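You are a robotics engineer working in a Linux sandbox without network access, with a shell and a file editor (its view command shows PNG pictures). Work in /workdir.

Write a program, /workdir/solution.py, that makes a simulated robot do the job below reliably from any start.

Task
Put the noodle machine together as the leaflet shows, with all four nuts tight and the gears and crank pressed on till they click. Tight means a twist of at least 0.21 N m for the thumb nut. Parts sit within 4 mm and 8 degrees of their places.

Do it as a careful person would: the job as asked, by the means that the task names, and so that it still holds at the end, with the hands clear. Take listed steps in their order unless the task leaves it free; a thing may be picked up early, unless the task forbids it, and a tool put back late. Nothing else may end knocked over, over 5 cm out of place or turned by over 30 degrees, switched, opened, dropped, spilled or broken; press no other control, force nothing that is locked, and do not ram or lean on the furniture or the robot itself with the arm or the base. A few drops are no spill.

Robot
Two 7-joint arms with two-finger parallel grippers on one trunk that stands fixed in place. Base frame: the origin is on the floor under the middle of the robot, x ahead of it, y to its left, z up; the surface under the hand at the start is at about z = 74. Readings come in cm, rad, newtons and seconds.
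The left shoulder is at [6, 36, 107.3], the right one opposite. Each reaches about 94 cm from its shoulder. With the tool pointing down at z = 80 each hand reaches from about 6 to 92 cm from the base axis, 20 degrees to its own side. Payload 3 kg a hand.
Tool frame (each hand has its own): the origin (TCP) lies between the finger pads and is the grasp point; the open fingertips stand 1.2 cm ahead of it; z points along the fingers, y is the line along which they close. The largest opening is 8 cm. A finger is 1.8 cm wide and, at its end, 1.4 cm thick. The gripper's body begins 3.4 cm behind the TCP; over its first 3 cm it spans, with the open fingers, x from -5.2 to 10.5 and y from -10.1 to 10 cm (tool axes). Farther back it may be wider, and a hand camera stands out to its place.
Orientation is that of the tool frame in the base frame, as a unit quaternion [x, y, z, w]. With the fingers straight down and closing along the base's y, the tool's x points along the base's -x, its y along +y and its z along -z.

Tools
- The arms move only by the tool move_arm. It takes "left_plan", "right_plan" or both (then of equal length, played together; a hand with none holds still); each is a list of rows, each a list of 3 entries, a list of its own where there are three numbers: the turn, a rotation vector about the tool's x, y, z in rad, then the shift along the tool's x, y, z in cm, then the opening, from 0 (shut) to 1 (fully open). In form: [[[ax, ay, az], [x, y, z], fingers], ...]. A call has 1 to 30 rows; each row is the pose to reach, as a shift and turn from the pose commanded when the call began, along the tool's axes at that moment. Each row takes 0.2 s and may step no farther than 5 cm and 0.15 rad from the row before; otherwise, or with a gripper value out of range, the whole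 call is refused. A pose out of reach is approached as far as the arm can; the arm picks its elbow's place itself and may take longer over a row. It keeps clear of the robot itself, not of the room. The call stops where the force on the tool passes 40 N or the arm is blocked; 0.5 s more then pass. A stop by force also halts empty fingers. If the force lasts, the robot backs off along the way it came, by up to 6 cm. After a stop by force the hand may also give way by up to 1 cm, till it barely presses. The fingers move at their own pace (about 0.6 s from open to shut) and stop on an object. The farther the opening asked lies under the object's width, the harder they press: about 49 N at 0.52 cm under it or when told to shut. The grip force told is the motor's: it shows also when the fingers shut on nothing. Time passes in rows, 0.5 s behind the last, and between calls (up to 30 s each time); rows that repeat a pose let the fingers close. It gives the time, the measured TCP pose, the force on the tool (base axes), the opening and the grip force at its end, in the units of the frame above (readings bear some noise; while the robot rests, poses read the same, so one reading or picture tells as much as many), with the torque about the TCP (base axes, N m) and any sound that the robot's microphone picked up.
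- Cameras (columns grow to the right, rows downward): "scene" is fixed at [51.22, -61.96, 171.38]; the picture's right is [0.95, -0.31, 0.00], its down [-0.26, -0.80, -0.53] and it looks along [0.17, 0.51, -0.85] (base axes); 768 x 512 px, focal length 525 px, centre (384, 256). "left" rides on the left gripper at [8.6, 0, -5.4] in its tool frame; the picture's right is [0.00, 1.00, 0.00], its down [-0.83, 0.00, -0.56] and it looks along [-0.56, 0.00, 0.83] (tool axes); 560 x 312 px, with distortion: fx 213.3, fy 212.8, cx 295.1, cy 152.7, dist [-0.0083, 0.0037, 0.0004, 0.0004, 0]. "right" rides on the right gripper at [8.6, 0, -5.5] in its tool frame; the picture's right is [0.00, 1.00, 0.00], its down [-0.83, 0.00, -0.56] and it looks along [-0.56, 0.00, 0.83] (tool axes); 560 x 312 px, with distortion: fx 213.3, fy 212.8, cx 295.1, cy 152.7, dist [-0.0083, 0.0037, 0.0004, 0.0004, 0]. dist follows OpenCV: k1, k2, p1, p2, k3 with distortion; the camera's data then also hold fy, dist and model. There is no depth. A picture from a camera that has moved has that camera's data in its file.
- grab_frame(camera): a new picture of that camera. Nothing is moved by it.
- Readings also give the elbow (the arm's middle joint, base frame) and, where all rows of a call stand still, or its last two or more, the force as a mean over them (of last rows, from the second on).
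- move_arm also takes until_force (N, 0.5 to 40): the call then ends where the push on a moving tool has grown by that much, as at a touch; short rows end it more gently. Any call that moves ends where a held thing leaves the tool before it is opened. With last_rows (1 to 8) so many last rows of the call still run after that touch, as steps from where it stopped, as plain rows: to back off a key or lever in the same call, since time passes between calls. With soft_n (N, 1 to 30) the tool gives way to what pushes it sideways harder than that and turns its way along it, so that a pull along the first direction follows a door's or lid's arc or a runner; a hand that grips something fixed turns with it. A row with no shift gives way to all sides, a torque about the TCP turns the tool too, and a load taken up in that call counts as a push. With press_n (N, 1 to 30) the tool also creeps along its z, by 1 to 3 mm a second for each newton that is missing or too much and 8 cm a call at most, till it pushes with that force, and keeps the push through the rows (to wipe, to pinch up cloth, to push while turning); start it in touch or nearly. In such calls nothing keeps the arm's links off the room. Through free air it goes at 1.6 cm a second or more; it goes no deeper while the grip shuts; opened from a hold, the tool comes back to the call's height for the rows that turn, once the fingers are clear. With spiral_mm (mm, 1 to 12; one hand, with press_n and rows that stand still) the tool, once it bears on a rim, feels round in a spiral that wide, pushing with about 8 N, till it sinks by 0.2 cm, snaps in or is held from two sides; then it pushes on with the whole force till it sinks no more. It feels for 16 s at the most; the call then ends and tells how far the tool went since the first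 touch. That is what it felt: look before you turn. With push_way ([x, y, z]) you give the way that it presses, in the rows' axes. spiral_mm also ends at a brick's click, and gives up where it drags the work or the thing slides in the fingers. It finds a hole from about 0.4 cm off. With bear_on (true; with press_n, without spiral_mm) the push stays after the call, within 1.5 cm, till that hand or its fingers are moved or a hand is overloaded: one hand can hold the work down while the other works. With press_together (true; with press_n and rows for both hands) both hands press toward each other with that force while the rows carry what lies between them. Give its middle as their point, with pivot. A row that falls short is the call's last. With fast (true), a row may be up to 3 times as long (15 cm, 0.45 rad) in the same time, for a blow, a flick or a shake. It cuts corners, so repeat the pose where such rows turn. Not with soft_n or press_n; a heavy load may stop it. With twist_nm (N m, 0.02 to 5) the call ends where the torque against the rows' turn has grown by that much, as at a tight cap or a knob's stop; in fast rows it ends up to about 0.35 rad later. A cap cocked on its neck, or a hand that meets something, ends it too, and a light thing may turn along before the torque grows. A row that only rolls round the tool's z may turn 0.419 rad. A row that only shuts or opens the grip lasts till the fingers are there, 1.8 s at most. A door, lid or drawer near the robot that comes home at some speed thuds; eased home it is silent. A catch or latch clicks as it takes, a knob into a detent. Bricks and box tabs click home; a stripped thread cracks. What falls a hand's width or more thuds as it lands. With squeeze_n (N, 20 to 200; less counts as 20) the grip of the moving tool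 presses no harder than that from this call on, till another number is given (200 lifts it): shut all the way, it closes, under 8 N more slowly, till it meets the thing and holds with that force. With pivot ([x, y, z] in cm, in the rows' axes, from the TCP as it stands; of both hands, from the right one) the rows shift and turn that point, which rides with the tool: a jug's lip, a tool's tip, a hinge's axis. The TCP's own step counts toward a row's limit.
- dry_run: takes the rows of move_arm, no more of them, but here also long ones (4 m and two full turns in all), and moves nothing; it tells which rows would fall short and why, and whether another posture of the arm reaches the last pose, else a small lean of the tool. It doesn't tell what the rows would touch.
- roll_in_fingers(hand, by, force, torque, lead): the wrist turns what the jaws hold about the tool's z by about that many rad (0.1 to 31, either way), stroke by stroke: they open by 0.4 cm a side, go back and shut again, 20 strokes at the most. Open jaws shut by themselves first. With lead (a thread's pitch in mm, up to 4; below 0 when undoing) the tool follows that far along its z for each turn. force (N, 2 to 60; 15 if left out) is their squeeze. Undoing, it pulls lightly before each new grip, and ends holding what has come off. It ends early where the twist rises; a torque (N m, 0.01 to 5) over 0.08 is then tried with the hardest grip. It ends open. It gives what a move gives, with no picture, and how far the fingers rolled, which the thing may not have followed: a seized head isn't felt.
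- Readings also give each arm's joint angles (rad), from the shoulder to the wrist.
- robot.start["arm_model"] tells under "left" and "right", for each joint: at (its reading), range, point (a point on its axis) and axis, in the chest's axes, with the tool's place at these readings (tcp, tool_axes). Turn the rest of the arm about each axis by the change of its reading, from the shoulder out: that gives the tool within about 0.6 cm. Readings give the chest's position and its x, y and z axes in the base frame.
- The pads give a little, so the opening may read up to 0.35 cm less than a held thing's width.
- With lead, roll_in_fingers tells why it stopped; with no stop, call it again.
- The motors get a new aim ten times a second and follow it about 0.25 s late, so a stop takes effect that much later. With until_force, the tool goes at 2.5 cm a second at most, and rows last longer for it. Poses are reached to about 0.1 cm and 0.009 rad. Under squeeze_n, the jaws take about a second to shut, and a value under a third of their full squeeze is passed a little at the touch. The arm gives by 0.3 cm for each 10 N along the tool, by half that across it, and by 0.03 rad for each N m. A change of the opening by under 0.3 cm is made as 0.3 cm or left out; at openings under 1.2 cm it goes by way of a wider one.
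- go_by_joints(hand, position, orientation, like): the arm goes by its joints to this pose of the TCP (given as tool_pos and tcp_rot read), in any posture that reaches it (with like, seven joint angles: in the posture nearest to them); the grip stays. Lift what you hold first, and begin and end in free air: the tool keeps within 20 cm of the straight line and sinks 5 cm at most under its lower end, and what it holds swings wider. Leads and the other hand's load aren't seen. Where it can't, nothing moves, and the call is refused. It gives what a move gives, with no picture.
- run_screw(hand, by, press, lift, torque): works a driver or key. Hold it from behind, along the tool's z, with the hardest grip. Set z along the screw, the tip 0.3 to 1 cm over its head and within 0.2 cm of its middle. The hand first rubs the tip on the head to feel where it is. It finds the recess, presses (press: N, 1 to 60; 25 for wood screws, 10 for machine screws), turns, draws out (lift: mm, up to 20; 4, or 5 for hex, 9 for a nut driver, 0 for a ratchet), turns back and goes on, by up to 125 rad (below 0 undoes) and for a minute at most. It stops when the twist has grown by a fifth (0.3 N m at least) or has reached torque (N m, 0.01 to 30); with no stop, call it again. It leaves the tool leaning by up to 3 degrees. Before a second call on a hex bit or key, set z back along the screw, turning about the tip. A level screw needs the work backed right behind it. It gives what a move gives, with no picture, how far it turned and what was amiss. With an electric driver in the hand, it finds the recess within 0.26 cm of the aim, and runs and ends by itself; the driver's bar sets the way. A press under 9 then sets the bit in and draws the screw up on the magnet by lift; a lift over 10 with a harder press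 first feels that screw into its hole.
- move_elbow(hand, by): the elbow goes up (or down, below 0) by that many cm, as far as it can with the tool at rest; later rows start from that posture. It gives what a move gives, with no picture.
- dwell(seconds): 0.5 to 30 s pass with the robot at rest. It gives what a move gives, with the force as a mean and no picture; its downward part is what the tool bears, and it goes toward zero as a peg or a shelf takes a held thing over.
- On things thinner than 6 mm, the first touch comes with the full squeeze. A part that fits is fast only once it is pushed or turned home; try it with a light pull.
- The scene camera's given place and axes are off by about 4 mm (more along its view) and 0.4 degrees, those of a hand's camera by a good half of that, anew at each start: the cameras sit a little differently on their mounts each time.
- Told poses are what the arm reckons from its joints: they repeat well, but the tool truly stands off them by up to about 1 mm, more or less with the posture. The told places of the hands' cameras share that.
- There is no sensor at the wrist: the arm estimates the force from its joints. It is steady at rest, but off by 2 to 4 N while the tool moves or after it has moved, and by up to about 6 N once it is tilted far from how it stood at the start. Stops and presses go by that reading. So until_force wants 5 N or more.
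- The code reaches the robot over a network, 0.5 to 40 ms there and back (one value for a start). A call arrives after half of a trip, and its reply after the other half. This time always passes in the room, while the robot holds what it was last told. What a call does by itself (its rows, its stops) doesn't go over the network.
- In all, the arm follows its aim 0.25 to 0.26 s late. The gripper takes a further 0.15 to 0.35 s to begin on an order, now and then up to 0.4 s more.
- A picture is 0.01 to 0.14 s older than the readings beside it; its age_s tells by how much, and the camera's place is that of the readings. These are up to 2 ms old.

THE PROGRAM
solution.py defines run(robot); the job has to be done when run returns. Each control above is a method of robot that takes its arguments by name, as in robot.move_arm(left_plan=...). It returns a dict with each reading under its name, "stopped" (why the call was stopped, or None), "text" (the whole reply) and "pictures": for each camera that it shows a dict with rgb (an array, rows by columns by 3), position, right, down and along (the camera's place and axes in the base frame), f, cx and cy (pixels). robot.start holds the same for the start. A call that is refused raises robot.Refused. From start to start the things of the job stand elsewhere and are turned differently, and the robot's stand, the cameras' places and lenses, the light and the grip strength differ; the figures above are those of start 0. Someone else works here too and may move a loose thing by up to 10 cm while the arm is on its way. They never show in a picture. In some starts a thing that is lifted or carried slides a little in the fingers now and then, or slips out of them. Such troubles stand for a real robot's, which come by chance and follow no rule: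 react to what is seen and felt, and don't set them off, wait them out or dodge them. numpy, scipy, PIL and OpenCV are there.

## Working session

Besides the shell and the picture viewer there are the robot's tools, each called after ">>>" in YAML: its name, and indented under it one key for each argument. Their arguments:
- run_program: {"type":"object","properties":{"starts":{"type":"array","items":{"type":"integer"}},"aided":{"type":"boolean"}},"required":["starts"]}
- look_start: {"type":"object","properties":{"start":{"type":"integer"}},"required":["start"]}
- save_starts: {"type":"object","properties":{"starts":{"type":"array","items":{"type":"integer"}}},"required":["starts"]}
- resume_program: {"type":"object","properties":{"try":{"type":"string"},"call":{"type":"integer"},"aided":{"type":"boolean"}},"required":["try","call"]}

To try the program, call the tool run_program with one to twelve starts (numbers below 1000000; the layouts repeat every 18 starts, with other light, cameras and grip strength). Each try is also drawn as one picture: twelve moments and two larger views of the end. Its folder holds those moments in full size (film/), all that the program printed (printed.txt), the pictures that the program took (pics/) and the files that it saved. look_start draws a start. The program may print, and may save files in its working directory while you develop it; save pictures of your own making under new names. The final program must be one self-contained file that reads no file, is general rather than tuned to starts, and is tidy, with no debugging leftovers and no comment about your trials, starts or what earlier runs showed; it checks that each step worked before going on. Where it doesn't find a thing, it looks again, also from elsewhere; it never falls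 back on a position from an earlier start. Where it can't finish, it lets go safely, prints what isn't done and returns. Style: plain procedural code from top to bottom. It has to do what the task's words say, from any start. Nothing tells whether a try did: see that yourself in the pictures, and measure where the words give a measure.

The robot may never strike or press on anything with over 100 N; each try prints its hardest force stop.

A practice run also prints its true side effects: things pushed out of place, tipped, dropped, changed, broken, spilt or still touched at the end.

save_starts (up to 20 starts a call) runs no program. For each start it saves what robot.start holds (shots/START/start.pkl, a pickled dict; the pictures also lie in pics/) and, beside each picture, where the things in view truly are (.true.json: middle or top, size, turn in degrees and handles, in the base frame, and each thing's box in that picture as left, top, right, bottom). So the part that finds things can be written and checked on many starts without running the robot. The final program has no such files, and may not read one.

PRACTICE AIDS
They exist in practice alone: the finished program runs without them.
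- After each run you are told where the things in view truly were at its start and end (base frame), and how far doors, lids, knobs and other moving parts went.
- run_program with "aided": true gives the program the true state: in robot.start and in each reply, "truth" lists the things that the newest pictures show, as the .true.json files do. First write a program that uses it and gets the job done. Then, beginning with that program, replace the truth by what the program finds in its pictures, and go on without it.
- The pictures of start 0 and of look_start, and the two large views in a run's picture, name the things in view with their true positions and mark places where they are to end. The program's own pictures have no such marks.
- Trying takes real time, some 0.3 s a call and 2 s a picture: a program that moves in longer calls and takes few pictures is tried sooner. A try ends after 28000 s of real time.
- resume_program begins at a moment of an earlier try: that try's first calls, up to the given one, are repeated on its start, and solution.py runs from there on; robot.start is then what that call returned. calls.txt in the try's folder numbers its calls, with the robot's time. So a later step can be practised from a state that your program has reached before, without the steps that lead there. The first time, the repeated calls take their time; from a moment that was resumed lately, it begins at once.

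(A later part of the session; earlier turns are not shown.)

```bash
cd /workdir/dev/src; cat 10_geometry.py 20_models.py
```

```text
"""Put the noodle machine together.

Every part is modelled as a few boxes and rods. The hand cameras find the parts by colour and
fit the models to their edges. Each part is then picked, measured in the fingers, felt into its
seat and looked at again. Lengths are in cm and angles in degrees; poses are 4 x 4 matrices.
"""
import cv2
import numpy as np
from scipy.spatial.transform import Rotation


# ------------------------------------------------------------------ poses

def pose(position=(0, 0, 0), rotation=np.eye(3)):
    T = np.eye(4)
    T[:3, :3], T[:3, 3] = rotation, position
    return T


def shift(x=0, y=0, z=0):
    return pose((x, y, z))


def spin(axis, degrees):
    return pose(rotation=Rotation.from_euler(axis, degrees, degrees=True).as_matrix())


def nudge(step):
    """The pose for a shift and a rotation vector in rad, given as six numbers."""
    return pose(step[:3], Rotation.from_rotvec(step[3:]).as_matrix())


def rotvec(T):
    return Rotation.from_matrix(T[:3, :3]).as_rotvec()


def inverse(T):
    return pose(-T[:3, :3].T @ T[:3, 3], T[:3, :3].T)


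def apply(T, points):
    return np.asarray(points, float) @ T[:3, :3].T + T[:3, 3]


def unit(v):
    return v / np.maximum(np.linalg.norm(v, axis=-1, keepdims=True), 1e-9)


def apart(A, B):
    """Distance and angle between two poses."""
    return np.linalg.norm(A[:3, 3] - B[:3, 3]), np.degrees(np.linalg.norm(rotvec(inverse(A) @ B)))


def lattice(*axes):
    return np.stack(np.meshgrid(*axes, indexing='ij'), -1).reshape(-1, len(axes))


# ------------------------------------------------------------------ solids
# A solid is a row of 16 numbers: centre, rotation, half sizes, and 1 for a rod along its z.

def box(x, y, z):
    low, high = np.sort([x, y, z], axis=1).T
    return np.r_[(low + high) / 2, np.eye(3).ravel(), (high - low) / 2, 0]


def rod(radius, z, x=0, y=0):
    return np.r_[x, y, np.mean(z), np.eye(3).ravel(), radius, radius, np.ptp(z) / 2, 1]


def span(half, middle=0):
    return middle - half, middle + half


def moved(T, solids):
    solids = np.array(solids, ndmin=2)
    solids[:, :3] = apply(T, solids[:, :3])
    solids[:, 3:12] = (T[:3, :3] @ solids[:, 3:12].reshape(-1, 3, 3)).reshape(-1, 9)
    return solids


def place_of(solid):
    return pose(solid[:3], solid[3:12].reshape(3, 3))


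def seen_from(solids, points):
    """The points in the own axes of each solid."""
    return (points[None] - solids[:, None, :3]) @ solids[:, 3:12].reshape(-1, 3, 3)


def distance(solids, points):
    """Signed distance of each point from the nearest solid."""
    local = seen_from(solids, points)
    out = np.abs(local) - solids[:, None, 12:15]
    rods = solids[:, 15] > 0
    out[rods, :, 0] = np.hypot(local[rods, :, 0], local[rods, :, 1]) - solids[rods, 12:13]
    out[rods, :, 1] = -99
    return (np.linalg.norm(np.maximum(out, 0), axis=2) + np.minimum(out.max(2), 0)).min(0)


def hidden(solids, eye, points, grow):
    """Which points the solids, grown by a margin, hide from the eye."""
    start = seen_from(solids, eye[None])
    ray = seen_from(solids, points) - start + 1e-9
    half = solids[:, None, 12:15] + grow
    a, b = (-half - start) / ray, (half - start) / ray
    near, far = np.minimum(a, b).max(2), np.maximum(a, b).min(2)
    rods = solids[:, 15] > 0
    start, ray = start[rods, :, :2], ray[rods, :, :2]
    A, B = (ray * ray).sum(2), (ray * start).sum(2)
    root = np.sqrt(np.maximum(B * B - A * ((start * start).sum(2) - half[rods, :, 0] ** 2), 0))
    near[rods] = np.maximum(near[rods], (-B - root) / A)
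    far[rods] = np.minimum(far[rods], (-B + root) / A)
    return ((near < far) & (near < 1) & (far > 0)).any(0)


def skin(solids, spacing):
    """Points all over the surface of the solids."""
    points = []
    for solid in solids:
        p = lattice(*[np.linspace(-1, 1, int(2 * half / spacing) + 2) for half in solid[12:15]])
        p = p[np.abs(p).max(1) == 1]
        if solid[15]:
            p[:, :2] = unit(p[:, :2]) * np.abs(p[:, :2]).max(1, keepdims=True)
        points.append(apply(place_of(solid), p * solid[12:15]))
    points = np.vstack(points)
    return points[distance(solids, points) > -0.01]


# ------------------------------------------------------------------ edges
# An edge sample is a row of 6 numbers: a point and the direction of the edge there.

def line(start, end, spacing=0.3):
    start, end = np.array(start, float), np.array(end, float)
    count = max(1, int(np.linalg.norm(end - start) / spacing))
    steps = np.arange(1, count + 1)[:, None] / (count + 1)
    return np.c_[start + steps * (end - start), np.tile(unit(end - start), (count, 1))]


def ring(radius, z, x=0, y=0):
    angles = np.linspace(0, 2 * np.pi, int(8 + 14 * radius), endpoint=False)
    c, s = np.cos(angles), np.sin(angles)
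    return np.c_[x + radius * c, y + radius * s, z + 0 * c, -s, c, 0 * c]


def moved_edges(T, edges):
    return np.c_[apply(T, edges[:, :3]), edges[:, 3:] @ T[:3, :3].T]


def sharp_edges(solids):
    """The edges of the solids that stand free of the other solids."""
    found = []
    for index, solid in enumerate(solids):
        half = solid[12:15]
        if solid[15]:
            edges = [ring(half[0], z) for z in span(half[2])]
        else:
            corners = lattice(*[(-1, 1)] * 3)
            edges = [line(a * half, b * half) for a in corners for b in corners
                     if (a != b).sum() == 1 and a.sum() < b.sum()]
        edges = moved_edges(place_of(solid), np.vstack(edges))
        if len(solids) > 1:
            edges = edges[distance(np.delete(solids, index, 0), edges[:, :3]) > 0.03]
        found.append(edges)
    return np.vstack(found)


def outline(model, eye):
    """The edges of a model, with the flanks of its rods as they show from the eye."""
    edges = [model['edges']]
    for solid in model['rods']:
        radius, half = solid[12], solid[14]
        x, y, _ = apply(inverse(place_of(solid)), eye)
        for side in (-1, 1):
            angle = np.arctan2(y, x) + side * np.arccos(radius / max(np.hypot(x, y), radius))
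            at = radius * np.cos(angle), radius * np.sin(angle)
            edges.append(moved_edges(place_of(solid), line((*at, -half), (*at, half))))
    return np.vstack(edges)


# ------------------------------------------------------------------ the things

SIDES = (-1, 1)
DOWN = spin('y', 180)                    # the tool points down, its camera toward the robot
SLOTS = (-6.67, -2.96, 1.59, 6.19)       # along the frame, from the front
WALL, STUD = 7.49, 9.31                  # the studs stand at (+-STUD, +-WALL) of the frame
LYING = spin('x', 90)                    # a roller's z, its long end, points to the right
ROUND = [spin('z', angle) for angle in range(0, 360, 15)]
TWO_WAYS = [np.eye(4), spin('z', 180)]


def make_model(colour, solids, grasps, holes=(), plain=(), turns=(np.eye(4),), rests=(np.eye(4),)):
    """A part. Its plain solids show no sharp edges, its turns leave it the same, and its rests
    are the poses that it takes on the table, the first being the one to set it down in."""
    solids = np.array(solids)
    edges = np.vstack([sharp_edges(solids), *holes])
    rods = solids[solids[:, 15] > 0]
    solids = np.vstack([solids, *plain])
    return dict(colour=colour, solids=solids, edges=edges, rods=rods, skin=skin(solids, 0.45),
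                turns=turns, rests=rests, grasps=sorted(grasps, key=lambda grasp: grasp['cost']))


def make_grasp(point, width, yaw=0, lean=0, cost=0, seats=True):
    """The tool's pose on a part. A positive lean lowers the camera's side of the hand.
    A grasp that does not seat the part serves only to shift it on the table."""
    return dict(tool=pose(point) @ spin('z', yaw) @ spin('y', -lean) @ DOWN, width=width,
                cost=cost + abs(lean) / 30, seats=seats)


def frame_model():
    """The frame's corners are chamfered, so only the edges that show true are listed."""
    ends = [-10.68] + [x + side * 0.65 for x in SLOTS for side in SIDES] + [10.68]
    solids = [box((-11.57, 15.0), span(9.83), (0, 0.5)), box((11.02, 14.3), span(5.45), (0, 9.74)),
              box((-10.8, -9.8), span(6.9), (0, 4))]
    lines = [((x, -y, z), (x, y, z)) for x, y, z in
             ((-11.57, 9.8, 0.5), (15.0, 9.8, 0.5), (11.02, 5.45, 9.74), (14.3, 5.45, 9.74))]
    rods = []
    for side in SIDES:
        wall = span(0.68, side * WALL)
        solids.append(box(span(10.68), wall, (0, 6.89)))
        rods += [rod(0.294, (11.1, 13.6), x, side * WALL) for x in span(STUD)]
        rods.append(rod(0.383, (9.74, 11.05), 12.6, side * 3.5))
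        solids += [rod(0.294, (10.9, 14), x, side * WALL) for x in span(STUD)]
        solids.append(rod(0.383, (9.74, 11.25), 12.6, side * 3.5))
        lines += [((-11, side * 9.83, 0.5), (14.5, side * 9.83, 0.5)),
                  ((11.02, side * 5.45, 9.74), (14.3, side * 5.45, 9.74))]
        lines += [((x, side * 8.17, 1.5), (x, side * 8.17, 6.89)) for x in span(10.68)]
        lines += [((x - 0.65, y, 6.89), (x + 0.65, y, 6.89)) for x in SLOTS for y in wall]
        lines += [((x, y, 6.89), (x, y, 10.65)) for x in ends for y in wall]
        for a, b in zip(ends[::2], ends[1::2]):
            solids.append(box((a, b), wall, (6.8, 10.9)))
            lines += [((a + 0.25, y, 10.9), (b - 0.25, y, 10.9)) for y in span(0.57, side * WALL)]
    edges = [line(start, end, 0.45) for start, end in lines]
    edges += [ring(0.385, 11.25, 12.6, y) for y in span(3.5)]
    return dict(colour='green', solids=np.array(solids), edges=np.vstack(edges), rods=rods,
                skin=skin(np.array(solids), 0.5))


def roller_model(colour, radius, long_end, cradle):
    solids = [rod(radius, span(6.52)), rod(0.585, (-8.68, -6.52)), rod(0.585, (6.52, long_end))]
    grasps = [make_grasp((0, -y * np.sign(yaw), 0.4), 2 * radius, yaw, cost=y + (yaw > 0))
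              for yaw in (-90, 90) for y in (0, 0.5, 1)]
    for grasp in grasps:
        grasp['tool'] = inverse(LYING) @ grasp['tool']
    return make_model(colour, solids, grasps, turns=[spin('z', a) for a in range(0, 360, 5)],
                      rests=[shift(z=cradle) @ LYING])


def keeper_model(colour, half, legs):
    solids = [box(span(half), span(1.02), (2.08, 3.68))]
    solids += [box(span(0.59, x), span(0.61), (0, 2.08)) for x in span(legs)]
    leans = (0, 10, -10, 20, -20, 30, -30, -40)
    grasps = [make_grasp((x, 0, 3.25 + 0.008 * abs(lean)), 2.04, 0, lean, cost=abs(x) / 2)
              for x in (0, -1.4, 1.4) for lean in leans]
    grasps += [make_grasp((0, 0, 3.1), 2 * half, 90, lean, cost=1, seats=False) for lean in leans]
    return make_model(colour, solids, grasps, turns=TWO_WAYS)


def strap_model():
    grasps = [make_grasp((-1.3, 0, 1.0), 1.8)]
    return make_model('black', [box(span(10.57), span(0.9), (0, 0.8))], grasps, turns=TWO_WAYS,
                      holes=[ring(0.38, 0.8, x) for x in span(STUD)], rests=[shift(z=1.2)])


def nut_model():
    grasps = [make_grasp((0, 0, 1.7 + 0.004 * abs(lean)), 2.8, 0, lean, seats=lean == 0)
              for lean in (0, 10, -10, 20, -20, -30, -40)]
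    return make_model('grey', [rod(1.41, (0.5, 1.6))], grasps, holes=[ring(0.34, 1.6)],
                      plain=[rod(0.7, (0, 0.5))], turns=ROUND)


def hub_grasps(height):
    """Leaning grasps keep the wrist off the table once the hub's axis lies level."""
    grasps = [make_grasp((0, 0, height + 0.01 * abs(lean)), 2.1, 0, lean, seats=lean > 0)
              for lean in (0, 10, 15, 20, 25, 30, -10, -20, -30, -40)]
    return grasps


def gear_model(colour, radius):
    return make_model(colour, [rod(1.03, (0.8, 2.18)), rod(radius, (0, 0.8))], hub_grasps(2.2),
                      holes=[ring(0.63, 2.18)], turns=ROUND)


def crank_model():
    return make_model('green', [rod(1.08, (0, 1.68)), box((0, 5.8), span(0.8), (0, 0.5))],
                      hub_grasps(1.8), holes=[ring(0.64, 1.68)], plain=[rod(0.92, (0.5, 6.2), 5.1)])


def chute_model():
    solids = [box(span(3.6), span(5.62), (0, 0.35))]
    solids += [box(span(3.6), span(0.19, y), (0, 2.38)) for y in span(5.81)]
    grasps = [make_grasp((x, -5.81, 2.3), 0.38, yaw, lean, cost=abs(x) / 2) for x in (0, -1, 1)
              for yaw in (0, 180) for lean in (0, 8, -8, 16, -16, 24, -24, -32, -40)]
    return make_model('grey', solids, grasps, turns=TWO_WAYS,
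                      holes=[ring(0.46, 0.35, 0, y) for y in span(3.5)])


FRAME = frame_model()
MODELS = {
    'drive roller': roller_model('grey', 2.19, 12.75, 3.0),
    'smooth roller': roller_model('grey', 2.19, 10.5, 3.0),
    'grooved roller': roller_model('gold', 1.77, 10.5, 2.6),
    'short keeper': keeper_model('gold', 2.85, 1.857),
    'long keeper': keeper_model('grey', 3.27, 2.316),
    'strap': strap_model(),
    'nut': nut_model(),
    'red gear': gear_model('red', 2.3),
    'black gear': gear_model('black', 2.3),
    'small gear': gear_model('grey', 1.75),
    'crank': crank_model(),
    'chute': chute_model(),
}


def axle(slot, out=0):
    return shift(SLOTS[slot], 0, 7.5) @ LYING @ shift(z=out)


# The leaflet's steps: the part, its seat in the frame and the way out of it to free air.
UP, RIGHT = np.array([0, 0, 1.0]), np.array([0, -1.0, 0])
STEPS = (
    [(kind, axle(slot), 4.0 * UP) for kind, slot in (
        ('drive roller', 3), ('smooth roller', 2), ('grooved roller', 1), ('grooved roller', 0))] +
    [(kind, shift(x, y, 8.17), 2.7 * UP) for y in (WALL, -WALL)
     for kind, x in (('short keeper', np.mean(SLOTS[:2])), ('long keeper', np.mean(SLOTS[2:])))] +
    [('strap', shift(0, y, 11.85), 2.15 * UP) for y in span(WALL)] +
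    [('nut', shift(x, y, 12.65), 1.35 * UP) for y in (WALL, -WALL) for x in (STUD, -STUD)] +
    [('red gear', axle(3, 8.25), 4.65 * RIGHT), ('black gear', axle(2, 8.25), 2.45 * RIGHT),
     ('small gear', axle(1, 8.25), 2.45 * RIGHT), ('small gear', axle(0, 8.25), 2.45 * RIGHT),
     ('crank', axle(3, 10.7) @ spin('z', -90), 2.2 * RIGHT),
     ('chute', shift(12.6, 0, 9.95), 1.3 * UP)])


# ------------------------------------------------------------------ the robot's hand

SHOULDERS = {'left': np.array([6, 36, 107.3]), 'right': np.array([6, -36, 107.3])}
LENS = pose(rotation=np.array([[0, -0.8271, -0.5621], [1, 0, 0], [0, -0.5621, 0.8271]]))
CAMERAS = {'left': shift(8.585, 0, -5.5) @ LENS, 'right': shift(8.565, 0, -5.4) @ LENS}
HAND = np.array([
    box(span(2.1), span(10.1), (-10.8, -3.4)), box((-5.2, 0), span(1.8), (-8.1, -4.5)),
    box((7.6, 11.4), span(1.3), (-8.3, -5)), box((0, 8.3), span(1), (-10, -7)),
    rod(3.2, (-10.8, -7)), rod(4.6, (-16, -10.8)), rod(6, (-28, -16)),
    box((0, 7), (-7, 0), (-15, -11.3))])


def fingers(opening):
    one = [box(span(0.9), (0, 1.4), (-0.7, 1.2)), box(span(0.9), (0.9, 2.7), (-3.4, -2.2)),
           *moved(shift(0, 1.4, 0) @ spin('x', 32), box(span(0.9), (-1.0, 0), (-2.7, 0)))]
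    return np.vstack([moved(turn @ shift(y=opening / 2), one) for turn in TWO_WAYS])


def finger_model():
    """The edges that the hand's camera sees on the wide open fingers."""
    ends = [((0.9, 4.2, 0.964), (0.9, 5.3, 0.964)), ((0.9, 4.92, -0.59), (0.9, 4.92, 0.96)),
            ((0.9, 5.411, -0.49), (0.9, 5.411, 0.96)), ((-0.748, 4.05, -0.586), (-0.748, 4.75, -0.586)),
            ((-0.9, 4.767, -0.586), (0.9, 4.767, -0.586)), ((0.9, 5.348, -0.3), (0.9, 6.199, -1.5)),
            ((-0.9, 4.658, -0.3), (-0.9, 5.271, -1.5))]
    edges = np.vstack([line(start, end, 0.17) for start, end in ends])
    return dict(edges=np.vstack([edges, edges * [1, -1, 1, 1, -1, 1]]), rods=[])


FINGERS = finger_model()
```

```bash
cd /workdir/dev/src; cat 30_vision.py
```

```text
# ------------------------------------------------------------------ pictures

# Colours, balanced on the white fingers: log(red / green), log(green / blue), and how far off.
COLOURS = {'grey': (0, 0, 0.2), 'black': (0, -0.04, 0.22), 'gold': (0.29, 0.85, 0.27),
           'green': (-0.42, 0.25, 0.32), 'red': (1.1, 0.2, 0.55)}


def sample(image, uv):
    flat = np.reshape(uv, (-1, 2)).astype(np.float32)
    padded = np.vstack([flat, np.zeros((1024 - len(flat) % 1024, 2), np.float32)])
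    values = cv2.remap(image, padded.reshape(-1, 1024, 2), None, cv2.INTER_LINEAR)
    return values.reshape(len(padded), -1)[:len(flat)].reshape(uv.shape[:-1] + image.shape[2:])


def project(picture, points):
    """Pixels of points given in the camera's axes, and whether they lie in the picture."""
    depth = np.maximum(points[:, 2], 0.5)
    x, y = points[:, 0] / depth, points[:, 1] / depth
    k1, k2, p1, p2 = picture['dist'][:4]
    r2 = np.minimum(x * x + y * y, 4)
    k = 1 + k1 * r2 + k2 * r2 * r2
    uv = np.c_[x * k + 2 * p1 * x * y + p2 * (r2 + 2 * x * x),
               y * k + 2 * p2 * x * y + p1 * (r2 + 2 * y * y)] * picture['focal'] + picture['centre']
    size = np.array(picture['image'].shape[1::-1])
    return uv, (depth > 3) & (uv > 4).all(1) & (uv < size - 5).all(1)


def camera(picture):
    return picture['tool'] @ picture['lens']['mount']


def make_picture(shot, position, opening, lens):
    """The camera's axes are told more finely than the tool's, so they give the tool's turn.
    The lens holds the camera's mount and its white, which its first picture sets."""
    axes = Rotation.from_matrix(np.c_[shot['right'], shot['down'], shot['along']]).as_matrix()
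    picture = dict(tool=pose(position, axes @ LENS[:3, :3].T), lens=lens, opening=opening,
                   image=shot['rgb'].astype(np.float32), dist=shot['dist'],
                   focal=0.9965 * np.array([shot['f'], shot['fy']]),
                   centre=np.array([shot['cx'], shot['cy']]) - 0.5)
    if 'white' not in lens:
        spots = [(0.9, side * (opening / 2 + 1.5 + 0.1 * k), -1.2 - 0.2 * k)
                 for side in SIDES for k in range(5)]
        uv, _ = project(picture, apply(inverse(lens['mount']), spots))
        lens['white'] = np.median(sample(cv2.blur(picture['image'], (3, 3)), uv), 0)
    picture['image'] *= 170 / lens['white']
    return picture


def colour_map(picture, colour):
    """From 0 to 1, how much each pixel has that colour."""
    if colour not in picture:
        level = np.log((cv2.GaussianBlur(picture['image'], (0, 0), 0.7) + 4) / 174)
        u, v, reach = COLOURS[colour]
        off = np.hypot(level[..., 0] - level[..., 1] - u, level[..., 1] - level[..., 2] - v)
        share = np.clip(2.5 - 2.5 * off / reach, 0, 1)
        dark = np.clip(-4 * (level.max(2) + 1), 0, 1)
        picture[colour] = share * {'black': dark, 'grey': 1 - dark}.get(colour, 1)
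    return picture[colour]


# ------------------------------------------------------------------ fitting models to edges

def find_steps(image, uv, tangents, reach):
    """Across each edge sample: the offset in pixels of the likeliest colour step, and its height."""
    normals = tangents[:, ::-1] * [-1, 1]
    across = np.arange(-reach - 1.5, reach + 1.6, 0.5)
    grid = (uv[:, None, None] + across[:, None, None] * normals[:, None, None]
            + np.array([[-1.2], [0], [1.2]]) * tangents[:, None, None])
    cut = sample(image, grid).mean(2)
    step = np.linalg.norm(cut[:, 4:] + cut[:, 3:-1] - cut[:, 1:-3] - cut[:, :-4], axis=2) / 2
    before, peak, after, across = step[:, :-2], step[:, 1:-1], step[:, 2:], across[3:-3]
    peak = np.where((peak >= before) & (peak >= after), peak, 0)
    best = np.arange(len(uv)), (np.sqrt(peak) * np.exp(-0.8 * (across / reach) ** 2)).argmax(1)
    bend = np.minimum(before[best] - 2 * peak[best] + after[best], -1e-3)
    offsets = across[best[1]] + np.clip(0.25 * (before[best] - after[best]) / bend, -0.25, 0.25)
    return normals, offsets, peak[best]


def match(picture, model, T, reach, blockers):
    """Compare the visible edges of a model at T with a picture. For each sample: its point, the
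    gradient of its pixel across the edge, the offset seen there and a weight."""
    eye = camera(picture)
    edges = moved_edges(T, outline(model, apply(inverse(T), eye[:3, 3])))
    seen = moved_edges(inverse(eye), edges)
    uv, visible = project(picture, seen[:, :3])
    tangents = (project(picture, seen[:, :3] + 0.01 * seen[:, 3:])[0] - uv) * 100
    visible &= np.linalg.norm(tangents, axis=1) > 2
    if 'solids' in model:
        blockers = np.vstack([moved(picture['tool'], fingers(picture['opening'])), *blockers])
        for solids, grow in ((moved(T, model['solids']), -0.03), (blockers, 0.06)):
            visible[visible] = ~hidden(solids, eye[:3, 3], edges[visible, :3], grow)
    if not visible.any():
        return np.zeros((0, 8))
    seen = seen[visible, :3]
    normals, offsets, heights = find_steps(picture['image'], uv[visible], unit(tangents[visible]), reach)
    gradients = np.c_[normals, -(normals * seen[:, :2]).sum(1) / seen[:, 2]] / seen[:, 2:]
    return np.c_[edges[visible, :3], picture['focal'][0] * gradients @ eye[:3, :3].T,
                 offsets, np.clip((heights - 5) / 15, 0, 1)]


def leverage(matches, axes):
    """How the matched edges move in the picture as the model is nudged in the given axes."""
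    gradients = matches[:, 3:6] @ axes[:3, :3]
    return np.c_[gradients, np.cross(apply(inverse(axes), matches[:, :3]), gradients)]


def solve(levers, matches, reach, total, spread):
    """One robust least squares step; the total so far is held to zero within its spread."""
    stiffness, step = 1 / np.square(spread), 0 * total
    offsets, weights = matches[:, 6], matches[:, 7]
    for _ in range(5):
        trust = weights / (1 + ((offsets - levers @ step) / (0.3 * reach)) ** 2)
        step = np.linalg.solve(levers.T @ (levers * trust[:, None]) + np.diag(stiffness),
                               levers.T @ (trust * offsets) - stiffness * total)
    return step


def support(matches):
    """The share of the edge samples that the pictures bear out."""
    return np.mean(matches[:, 7] * np.exp(-(matches[:, 6] / 1.1) ** 2)) if len(matches) else 0.0


def fit(model, T, pictures, spread, blockers=(), axes=None, reaches=(6, 4, 3, 2, 2)):
    """Refine the pose of a model. The spread tells how far it may be off along and about the
    axes. Returns the pose and the share of its visible edges that the pictures bear out."""
    axes = pose(T[:3, 3]) if axes is None else axes
    start, total = inverse(axes) @ T, np.zeros(6)
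    spread = np.r_[spread[:3], np.radians(spread[3:])] / 3
    for reach in reaches:
        matches = np.vstack([match(picture, model, T, reach, blockers) for picture in pictures])
        if len(matches) < 15:
            return T, 0.0
        total += solve(leverage(matches, axes @ nudge(total)), matches, reach, total, spread)
        T = axes @ nudge(total) @ start
    return T, support(matches)


# ------------------------------------------------------------------ searching

CELL = 0.4


def plan_view(model, rest):
    """Points on the coloured top of a resting model, and points just beside it."""
    low, high = np.percentile(apply(rest, model['skin']), (0, 100), axis=0)
    axes = [np.arange(a, b, 0.3) for a, b in zip(low - (1.2, 1.2, 0), high + (1.3, 1.3, 0.1))]
    points = lattice(*axes).reshape(-1, len(axes[2]), 3)
    gaps = distance(moved(rest, model['solids']), points.reshape(-1, 3)).reshape(len(points), -1)
    nearest = gaps <= np.maximum(gaps.min(1, keepdims=True) + 0.01, 0)
    tops = points[np.arange(len(points)), (nearest * points[..., 2]).argmax(1)]
    on_top = tops[(gaps.min(1) <= 0) & (tops[:, 2] < 5.3)]
    beside = tops[(gaps.min(1) > 0.45) & (gaps.min(1) < 0.9)]
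    return [p[np.linspace(0, len(p) - 1, 70).astype(int)] for p in (on_top, beside)]


def colour_share(pictures, colour, points):
    """For each point, the mean share of a colour in the pictures that show it."""
    total, views = np.zeros(len(points)), np.full(len(points), 0.05)
    for picture in pictures:
        uv, visible = project(picture, apply(inverse(camera(picture)), points))
        visible &= sample(open_view(picture), uv) > 0.9
        total += visible * sample(colour_map(picture, colour), uv)
        views += visible
    return total / views


def open_view(picture):
    """1 where the fingers leave the picture free."""
    if 'open' not in picture:
        picture['open'] = np.ones(picture['image'].shape[:2], np.float32)
        for solid in fingers(picture['opening']):
            corners = apply(place_of(solid), lattice(*[span(half + 0.2) for half in solid[12:15]]))
            uv, _ = project(picture, apply(inverse(picture['lens']['mount']), corners))
            cv2.fillConvexPoly(picture['open'], cv2.convexHull(uv.astype(np.int32)), 0)
    return picture['open']


def guesses(model, pictures, area, table, blockers, count):
    """The likeliest resting poses of a model in an area (x0, y0, x1, y1), going by colour alone."""
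    margin = int(np.abs(model['skin']).max() / CELL) + 6
    size = np.ceil(np.subtract(area[2:], area[:2]) / CELL).astype(int)
    corner = np.array([area[0] - CELL * margin, area[1] - CELL * margin, table])
    counts = (*(size + 2 * margin), 15)
    volume = colour_share(pictures, model['colour'], corner + CELL * lattice(*map(np.arange, counts)))
    volume = volume.reshape(counts).astype(np.float32)
    poses, scores = [], []
    for rest in model['rests']:
        on_top, beside = plan_view(model, rest)
        alike = len(model['turns']) if rest[2, 2] > 0.99 else 1
        for yaw in np.arange(0, 360 / alike, 180 / margin if alike < 3 else 360):
            score = np.zeros(size, np.float32)
            for points, weight in ((on_top, 1), (beside, -0.7)):
                cells = np.round(apply(spin('z', yaw), points) / CELL + (margin, margin, 0))
                for i, j, k in cells.astype(int):
                    score += weight / len(points) * volume[i:i + size[0], j:j + size[1], min(k, 14)]
            poses.append(spin('z', yaw) @ rest)
            scores.append(score)
    scores, ups, found = np.array(scores), np.array(poses)[:, :3, 2], []
    blockers = np.vstack(blockers)
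    while len(found) < count and scores.max() > 0.3:
        which, i, j = np.unravel_index(scores.argmax(), scores.shape)
        T = shift(area[0] + CELL * i, area[1] + CELL * j, table) @ poses[which]
        points = apply(T, model['skin'][::len(model['skin']) // 30])
        if any(hidden(blockers, camera(picture)[:3, 3], points, 0.3).mean() < 0.5 for picture in pictures):
            found.append((T, scores[which, i, j]))
        scores[ups @ ups[which] > -0.5, max(i - 5, 0):i + 6, max(j - 5, 0):j + 6] = 0
    return found


def best_place(pictures, colour, points, weights, around, reach, step, yaws):
    """The place and yaw near a pose where the weighted points gather most of a colour."""
    offsets, found = np.arange(-reach, reach + 0.1, step), []
    places = around[:3, 3] + lattice(offsets, offsets, [0])
    for yaw in yaws:
        turned = spin('z', yaw) @ pose(rotation=around[:3, :3])
        shares = colour_share(pictures, colour, (places[:, None] + apply(turned, points)).reshape(-1, 3))
        scores = shares.reshape(len(places), -1) @ weights
        found.append((scores.max(), pose(places[scores.argmax()]) @ turned))
    return max(found, key=lambda entry: entry[0])[1]


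def guess_frame(pictures, around):
    """Where the frame roughly stands: first by its green patch, then by the rim of that patch."""
    inside = lattice(np.arange(-10, 15, 3), np.arange(-9, 10, 3), [0.5])
    outside = np.vstack([lattice(np.arange(-10, 15, 3), span(11), [0]),
                         lattice(span(14.5, 1.7), np.arange(-9, 10, 3), [0])])
    weights = np.r_[np.full(len(inside), 1 / len(inside)), np.full(len(outside), -1 / len(outside))]
    T = best_place(pictures, 'green', np.vstack([inside, outside]), weights, around,
                   24, 1.5, np.arange(-30, 31, 7.5))
    for picture in pictures:
        green = cv2.GaussianBlur(colour_map(picture, 'green'), (0, 0), 1.5)
        picture['rim'] = np.hypot(*np.gradient(green))
    edges = FRAME['edges'][::4, :3]
    for reach, step, yaws in ((4, 0.5, np.arange(-12, 13, 3)), (0.6, 0.15, np.arange(-3, 4))):
        T = best_place(pictures, 'rim', edges, np.ones(len(edges)), T, reach, step, yaws)
    return T


def calibrate(pictures, frame):
    """Fit a camera's mount to the edges of its own fingers and, together with the pose of the
    frame, to the edges of the frame. Returns that pose and how well the pictures bear it out."""
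    lens, total = pictures[0]['lens'], np.zeros(12)
    spread = np.r_[0.25, 0.25, 0.25, np.radians([0.26] * 3), 1, 1, 0.3, 0.001, 0.001, 0.05]
    still = dict(pictures[0], image=np.mean([picture['image'] for picture in pictures], 0))
    for reach in (4, 3, 3, 2, 2, 1.5, 1.5):
        T = frame @ nudge(total[6:])
        matches = [match(still, FINGERS, still['tool'], reach, ()) * ([1] * 7 + [3])]
        levers = [np.c_[-leverage(matches[0], camera(still)), np.zeros((len(matches[0]), 6))]]
        for picture in pictures:
            matches.append(match(picture, FRAME, T, reach, ()))
            levers.append(np.c_[-leverage(matches[-1], camera(picture)), leverage(matches[-1], T)])
        step = solve(np.vstack(levers), np.vstack(matches), reach, total, spread)
        lens['mount'], total = lens['mount'] @ nudge(step[:6]), total + step
    return frame @ nudge(total[6:]), support(np.vstack(matches[1:]))


def find_mount(pictures):
    """A first estimate of a camera's mount, from its fingers in the mean of its pictures."""
    still = dict(pictures[0], image=np.mean([picture['image'] for picture in pictures], 0))
    fits = [fit(FINGERS, still['tool'] @ pose(offset), [still], (1, 1, 1, 0.3, 0.3, 0.3),
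                axes=camera(still)) for offset in lattice(*[(-0.3, 0, 0.3)] * 3)]
    return inverse(max(fits, key=lambda entry: entry[1])[0]) @ camera(still)


def has_axle_ends(model, T, pictures):
    """From 0 to 1, whether a roller's axle ends where the model's does."""
    low, high = model['skin'][:, 2].min(), model['skin'][:, 2].max()
    heights = (low + 0.6, high - 0.6, low - 0.9, high + 1.0)
    grey = colour_share(pictures, 'grey', apply(T, [(0, 0, z) for z in heights]))
    return min(1, 0.3 + grey[:2].min()) * (1 - 0.7 * grey[2:].max())


def fit_about(model, T, pictures, spread, blockers, offsets, axes=None):
    """Fit a model; if the pictures bear that out poorly, also try from poses round about."""
    best = fit(model, T, pictures, spread, blockers, axes)
    axes = pose(T[:3, 3]) if axes is None else axes
    for offset in offsets if best[1] < 0.66 else ():
        other = fit(model, axes @ offset @ inverse(axes) @ T, pictures, spread, blockers, axes)
        if other[1] > best[1] + 0.03:
            best = other
    return best


AROUND = [spin('z', angle) @ shift(0.7) @ spin('z', -angle) for angle in range(0, 360, 60)]


def resting(kind):
    """How far a guess at a resting part may be off. Rollers and straps lie at no fixed height."""
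    return (1.5, 1.5, 1, 3, 3, 20) if 'roller' in kind or kind == 'strap' else (1.5, 1.5, 0.03, 0.3, 0.3, 20)


def sightings(kind, pictures, area, table, blockers, count):
    """Poses at which a kind of part seems to rest in an area, each with its merit."""
    model, found = MODELS[kind], []
    likely = guesses(model, pictures, area, table, blockers, 2 * count + 3)
    for T, score in likely:
        offsets = AROUND if score > 0.88 * likely[:count][-1][1] else ()
        T, merit = fit_about(model, T, pictures, resting(kind), blockers, offsets)
        if 'roller' in kind:
            merit *= has_axle_ends(model, T, pictures)
        found.append((merit, kind, T))
    return found


def overlap(model, T, other, other_T):
    return distance(moved(other_T, other['solids']), apply(T, model['skin'][::3])).min() < -0.35
```

```bash
cd /workdir/dev/src; cat 40_planning.py; cat ../t17.py; cat ../lib1.py
```

```text
# ------------------------------------------------------------------ what is known

STATE = {}      # the robot, its last readings, and per hand: lens, frame pose, aimed opening
PARTS = []      # each: kind, model, pose T (None while lost), and whether it is fitted


def table():
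    return STATE['frame'][2, 3]


def others(part):
    """The frame and every other part whose place is known, as models with poses."""
    return [(FRAME, STATE['frame'])] + [(other['model'], other['T']) for other in PARTS
                                        if other is not part and other['T'] is not None]


def blockers(part):
    return [moved(T, model['solids']) for model, T in others(part)]


def obstacles(part):
    points = np.vstack([apply(T, model['skin']) for model, T in others(part)])
    return points[points[:, 2] > table() + 0.3]


# ------------------------------------------------------------------ reach and room

STANDOFF = 7            # a part is looked at from this far back along the tool
PLAY = 0.9              # the fingers open this much wider than the part


def slack(hand, T):
    """How much farther the arm could stretch at a pose of the tool."""
    wrist = T[:3, 3] - 20.7 * T[:3, 2] - SHOULDERS[hand]
    along = wrist @ T[:3, 2]
    return 71.9 - np.hypot(along, np.linalg.norm(wrist - along * T[:3, 2]) - 8.8)


def attitude(hand, T):
    """The tool's tilt from straight down (x, y) and its yaw, in rad and without a jump within the
    wrist's range, and how far that yaw lies from the middle of the range."""
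    tilt = unit(np.cross((0, 0, -1), T[:3, 2])) * np.arccos(np.clip(-T[2, 2], -1, 1))
    level = nudge(np.r_[0, 0, 0, -tilt]) @ T @ DOWN
    out = T[:3, 3] - SHOULDERS[hand]
    middle = np.arctan2(out[1], out[0]) + (0.785 if hand == 'right' else -0.785)
    off = (np.arctan2(level[1, 0], level[0, 0]) - middle + np.pi) % (2 * np.pi) - np.pi
    return np.r_[tilt[:2], middle + off], off


def gap(solids, T, points):
    """The room, up to 2 cm, between solids at a pose and the table or any of the points."""
    solids = moved(T, solids)
    reach = (np.abs(solids[:, 3:12].reshape(-1, 3, 3)) * solids[:, None, 12:15]).sum(2)
    rods = solids[:, 15] > 0
    slope = np.abs(solids[rods, 11])
    reach[rods, 2] = solids[rods, 14] * slope + solids[rods, 12] * np.sqrt(1 - np.minimum(slope, 1) ** 2)
    low, high = (solids[:, :3] - reach).min(0), (solids[:, :3] + reach).max(0)
    points = points[points[:, 2] > low[2] - 2]
    points = points[((points > low - 2) & (points < high + 2)).all(1)]
    return min(2, low[2] - table(), distance(solids, points).min(initial=2))


def strain(hand, T):
    """What a pose of the tool costs the arm; endless where it is out of reach."""
    (tilt_x, tilt_y, _), off = attitude(hand, T)
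    spare = min(slack(hand, T), slack(hand, T @ shift(z=-STANDOFF)) + 0.2)
    if spare < 0.1 or abs(off) > 2.75 or T[2, 2] > 0:
        return np.inf
    return max(0, 1 - spare) + 0.3 * np.hypot(tilt_x, tilt_y) + 0.1 * off ** 2


def crowding(T, width, points, way):
    """What it costs that the hand comes close to things on its way in; endless where it hits."""
    tips = np.vstack([fingers(width), fingers(width + PLAY)])
    cost = 0
    for back in (0, 0.35, 0.7, 1):
        at = pose(back * way) @ T
        body_gap, tip_gap = gap(HAND, at, points), gap(tips, at, points)
        if body_gap < 0.2 or tip_gap < 0.03:
            return np.inf
        cost = max(cost, 3 * max(0, 1 - body_gap / 1.2) ** 2 + 3 * max(0, 1 - tip_gap / 0.3) ** 2)
    return cost


def best_hold(hand, part, grasp, goal, points, limit=np.inf):
    """The cheapest pose of the tool that holds the part at a goal with a grasp, and its cost."""
    options = [(pose(drop * UP) @ goal['T'] @ turn @ grasp['tool'], drop)
               for turn in goal.get('turns', part['model']['turns']) for drop in goal.get('drops', [0])]
    costs = [strain(hand, T) + 1.5 * drop if T[2, 2] <= 0 else np.inf for T, drop in options]
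    best = limit, None
    for index in np.argsort(costs):
        T = options[index][0]
        if costs[index] >= best[0]:
            break
        cost = costs[index] + crowding(T, grasp['width'], points, goal.get('way', -STANDOFF * T[:3, 2]))
        if cost < best[0]:
            best = cost, T
    return best if best[1] is not None else (np.inf, None)


def best_carry(part, start, goal, points, limit=np.inf):
    """The cheapest hand and grasp that take the part from one place to another, or None.
    What is worked out for a place is kept with it, since it is tried with many others."""
    best = None
    for index, grasp in enumerate(part['model']['grasps']):
        for hand in SHOULDERS:
            cost = grasp['cost'] + (0.3 if hand != STATE['hand'] else 0)
            if 'way' in goal and not grasp['seats']:
                continue
            for place in sorted((start, goal), key=lambda place: place.get('spare', False)):
                if cost < limit:
                    if (hand, index) not in place:
                        place[hand, index] = best_hold(hand, part, grasp, place, points)
                    cost += place[hand, index][0]
            if cost < limit:
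                limit = cost
                best = dict(part=part, hand=hand, grasp=grasp, tool=start[hand, index][1],
                            goal=goal, cost=cost)
    return best


def where_it_lies(part, T):
    """A strap may be taken with the hand leaning across it, for it rolls flat in the pads."""
    place = dict(T=T)
    if part['kind'] == 'strap':
        place['turns'] = [turn @ shift(z=0.4) @ spin('x', lean) @ shift(z=-0.4)
                          for turn in TWO_WAYS for lean in range(-20, 21, 2)]
    return place


def spare_places(part, points):
    """Free places for the part on the table among the other parts, the nearest first."""
    model, rest = part['model'], part['model']['rests'][0]
    spots = lattice(np.arange(50, 96, 2.0), np.arange(-60, 61, 2.0))
    spots = spots[[cv2.pointPolygonTest(STATE['bare'], tuple(spot), False) >= 0 for spot in spots]]
    yaws = [0] if len(model['turns']) > 2 and rest[2, 2] > 0.99 else range(0, 360 // min(len(model['turns']), 2), 45)
    for x, y in sorted(spots, key=lambda spot: np.linalg.norm(spot - part['T'][:2, 3])):
        for yaw in yaws:
            T = shift(x, y, table()) @ spin('z', yaw) @ rest
            if gap(model['solids'], shift(z=2) @ T, points + 2 * UP) > 1.5:
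                yield dict(where_it_lies(part, T), spare=True)


def plan_by_table(part, seat, points, limit):
    """The first leg of a way to the seat on which the part is set down and taken anew."""
    start, best, tried = where_it_lies(part, part['T']), None, 0
    for spare in spare_places(part, points):
        second = best_carry(part, spare, seat, points, limit)
        first = second and best_carry(part, start, spare, points, limit - second['cost'])
        if first:
            limit = first['cost'] + second['cost']
            best = dict(first, cost=limit)
        tried += best is not None
        if tried > 25:
            break
    return best


def plan(parts, seat):
    """Choose among like parts and plan the next carry: straight to the seat if that is easy."""
    seats = [dict(seat) for _ in parts]
    rooms = [obstacles(part) for part in parts]
    best = None
    for part, goal, points in zip(parts, seats, rooms):
        best = best_carry(part, where_it_lies(part, part['T']), goal, points,
                          best['cost'] if best else np.inf) or best
    if best is None or best['cost'] > 6:
        for part, goal, points in zip(parts, seats, rooms):
            best = plan_by_table(part, goal, points, best['cost'] if best else np.inf) or best
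    return best


def seat_of(kind, T, way):
    """A roller may be let go a little over its seat, where the fingers have more room."""
    seat = dict(T=STATE['frame'] @ T, way=STATE['frame'][:3, :3] @ (way + 1.2 * unit(way)), local=T)
    if 'roller' in kind:
        seat['drops'] = np.arange(0, 2.1, 0.25)
    return seat


from ot import *
import sys,sol
LAY={**pickle.load(open('lay0.pkl','rb')),**pickle.load(open('lay1.pkl','rb'))}
def lean(T): return round(np.degrees(np.arccos(-T[2,2])))
for s in eval(sys.argv[1]):
    STATE.update(frame=old_frame(s),hand='left');PARTS[:]=[dict(kind=k,model=MODELS[k],T=T if 'roller' not in k else pose(T[:3,3])@spin('z',yaw(T))@LYING,fitted=False) for q,k,T in LAY[s]]
    pts=np.vstack([p['T'][:2,3] for p in PARTS if 'roller' not in p['kind'] and p['kind']!='strap']+[apply(STATE['frame'],[(x,y,0) for x in(-11.5,15) for y in(-9.8,9.8)])[:,:2]])
    STATE['bare']=cv2.convexHull(pts.astype(np.float32));out=[];t0=time.time()
    for kind,T,way in STEPS:
        for it in range(3):
            t=time.time();seat=seat_of(kind,T,way);parts=[p for p in PARTS if p['kind']==kind and not p['fitted']]
            if kind=='strap':
                if len(parts)==1: parts[0]['T']=near
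                else: parts=[min(parts,key=lambda p:p['T'][0,3])];near=parts[0]['T']
            b=plan(parts,seat)
            if b is None: out.append(f'{kind}: NONE at {[p["T"][:2,3] for p in parts]}');parts[0].update(T=seat['T'],fitted=True);break
            i=[j for j,g in enumerate(b['part']['model']['grasps']) if g is b['grasp']][0];c,P=b['goal'][b['hand'],i];STATE['hand']=b['hand']
            G=b['grasp']['tool'];d=(P@inverse(G))[2,3]-b['goal']['T'][2,3]
            out.append(f"{kind[:6]}{'>' if 'spare' in b['goal'] else ''} {b['hand'][0]} {b['cost']:.1f} L{lean(b['tool'])}/{lean(P)}"+(f' d{d:.2f} o{G[2,3]:.1f}' if 'roller' in kind else '')+(f" {b['part']['T'][:2,3].round()}{b['goal']['T'][:2,3].round()}" if 'spare' in b['goal'] else '')+(f' {time.time()-t:.0f}s' if time.time()-t>3 else ''))
            b['part']['T']=b['goal']['T']
            if 'spare' not in b['goal']: b['part']['fitted']=True;break
    print(s,round(time.time()-t0),'; '.join(out),flush=True)
import numpy as np, cv2, pickle
from scipy.spatial.transform import Rotation
TABLE=74.0
DOWN=np.diag([-1.0,1.0,-1.0])
S={}
def turn(axis, degrees): return Rotation.from_euler(axis, degrees, degrees=True).as_matrix()
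def pose(position=(0, 0, 0), rotation=np.eye(3)):
    T = np.eye(4); T[:3, :3], T[:3, 3] = rotation, position
    return T
def flat_pose(x, y, z, yaw=0): return pose((x, y, z), turn('z', yaw))
def shift(x=0,y=0,z=0): return pose((x,y,z))
def spin(a,d): return pose((0,0,0),turn(a,d))
def inverse(T): return pose(-T[:3, :3].T @ T[:3, 3], T[:3, :3].T)
def apply(T, points): return np.asarray(points, float) @ T[:3, :3].T + T[:3, 3]
def rotvec(R): return Rotation.from_matrix(R[:3,:3]).as_rotvec()
D4=pose((0,0,0),DOWN)
def init(robot):
    S['robot']=robot; S['r']=robot.start; S['shots']=[]; S['log']=open('log.txt','w')
    S['g']={h:(0 if robot.start[h+'_finger_force']>5 else min(1,robot.start[h+'_grip_width']/8)) for h in('left','right')}
def tool(h):
    r=S['r']; return pose(r[h+'_tool_pos'],Rotation.from_quat(r[h+'_tcp_rot']).as_matrix())
def extra(r):
    t=r['text'];L=t.split('\n');keep=[l for l in L if not l.startswith(('stops so far','hardest press','clock','left_','right_','chest','left joints allow','right joints allow'))]
    return ' | '.join(keep)
def report(h,tag,T=None):
    r=S['r'];M=tool(h)
    e='' if T is None else f"err {(M[:3,3]-T[:3,3]).round(2)} {np.degrees(rotvec(M@inverse(T))).round(2)}"
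    print(f"[{S.get('n',0)}] {tag} {h[0]} {M[:3,3]} {e} F {r[h+'_ft_force']} M {r[h+'_moment']} w {r[h+'_grip_width']} {r[h+'_finger_force']} t {r['clock']}", extra(r).replace('the force on the tool changed by as much as was asked; the commanded pose now lies on the row\'s line, as far along as the tool got','TOUCH'),file=S['log'],flush=True)
def call(name,**kw):
    S['n']=S.get('n',0)+1;r=getattr(S['robot'],name)(**kw);S['r']={**S['r'],**r};return r
def move(h,T,g=None,step=4.0,hold=0,tag=None,**kw):
    if g is not None: S['g'][h]=g/8
    while True:
        D=inverse(tool(h))@T;d=D[:3,3];w=rotvec(D)
        n=max(1,int(np.ceil(np.linalg.norm(d)/step)),int(np.ceil(np.linalg.norm(w)/0.14)));m=min(n,30-hold)
        rows=[[(w*k/n).tolist(),(d*k/n).tolist(),S['g'][h]] for k in range(1,m+1)]
        if m==n: rows+=[rows[-1]]*hold
        r=call('move_arm',**{h+'_plan':rows},**kw)
        if m==n or r['stopped']: break
    if tag or r['stopped'] or extra(r) or np.linalg.norm(tool(h)[:3,3]-T[:3,3])>.4: report(h,tag or '',T)
    return r
def exact(h,T,tag=None,**kw):
    move(h,T,hold=2,**kw);return move(h,T,hold=2,tag=tag)
def grip(h,g,tag=None,**kw):
    S['g'][h]=g/8;r=call('move_arm',**{h+'_plan':[[[0,0,0],[0,0,0],g/8]]*3},**kw)
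    if tag: report(h,tag)
    return r
def snap(cam,tag=''):
    r=call('grab_frame',camera=cam); p=r['pictures'][cam]
    S['shots'].append(dict(p,tag=tag,cam=cam,truth=r.get('truth'),tools={h:tool(h) for h in('left','right')},widths={h:S['r'][h+'_grip_width'] for h in('left','right')}))
    return p
def truth(cam,*names):
    snap(cam,'truth')
    for t in S['r'].get('truth') or []:
        if any(n in t['name'] for n in names): print('   truth',t['name'],t['centre'],t['yaw'],t['tilt'],file=S['log'])
def dump(name='shots.pkl'): pickle.dump(S['shots'],open(name,'wb'))
CAM_T=np.array([8.6,0,-5.45]); CAM_A=np.array([-0.5622,0,0.827])
def view(target,dist,R): return pose(np.array(target,float)-R@CAM_A*dist-R@CAM_T,R)
def up(T,z): return shift(z=z)@T
def at(T,z):
    T=T.copy();T[2,3]=z;return T
F=flat_pose(69.617,-3.03,74,-0.04)
def log(*a): print(*a,file=S['log'],flush=True)
def way(h,v): return (tool(h)[:3,:3].T@np.array(v,float)).tolist()
def true(name,key): return min((t for t in S['r']['truth'] if name in t['name']),key=lambda t:key(t['centre']))
SHOULDER={'left':np.array([6,36,107.3]),'right':np.array([6,-36,107.3])}
def slack(h,T):
    d=T[:3,3]-20.7*T[:3,2]-SHOULDER[h];a=d@T[:3,2]
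    return 71.9-np.hypot(a,np.linalg.norm(d-a*T[:3,2])-8.8)
def attitude(h,T):
    axis=np.cross([0,0,-1],T[:3,2]);swing=axis/max(np.linalg.norm(axis),1e-9)*np.arccos(np.clip(-T[2,2],-1,1))
    R=Rotation.from_rotvec(-swing).as_matrix()@T[:3,:3]@DOWN
    d=T[:3,3]-SHOULDER[h];mid=np.arctan2(d[1],d[0])+(.785 if h=='right' else -.785)
    return np.r_[swing[:2],mid+(np.arctan2(R[1,0],R[0,0])-mid+np.pi)%(2*np.pi)-np.pi]
def travel(h,T,g=None,hold=0,tag=None):
    if g is not None: S['g'][h]=g/8
    A=tool(h);a,b=attitude(h,A),attitude(h,T);n=max(1,int(np.ceil(max(np.linalg.norm(T[:3,3]-A[:3,3])/4,np.linalg.norm(a-b)/.125))));path=[]
    for k in range(1,n+1):
        s=k/n;c=a+(b-a)*s;P=pose(A[:3,3]+s*(T[:3,3]-A[:3,3]),(Rotation.from_rotvec([c[0],c[1],0])*Rotation.from_rotvec([0,0,c[2]])).as_matrix()@DOWN)
        while k<n and slack(h,P)<.8: d=P[:2,3]-SHOULDER[h][:2];P[:2,3]-=.2*d/np.linalg.norm(d)
        path.append(P)
    path+=[T]*hold
    for i in range(0,len(path),22):
        I=inverse(tool(h));r=call('move_arm',**{h+'_plan':[[rotvec(I@P).tolist(),(I@P)[:3,3].tolist(),S['g'][h]] for P in path[i:i+22]]})
        if r['stopped'] or extra(r): report(h,'travel',T);return r
    if tag: report(h,tag,T)
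    return r
```

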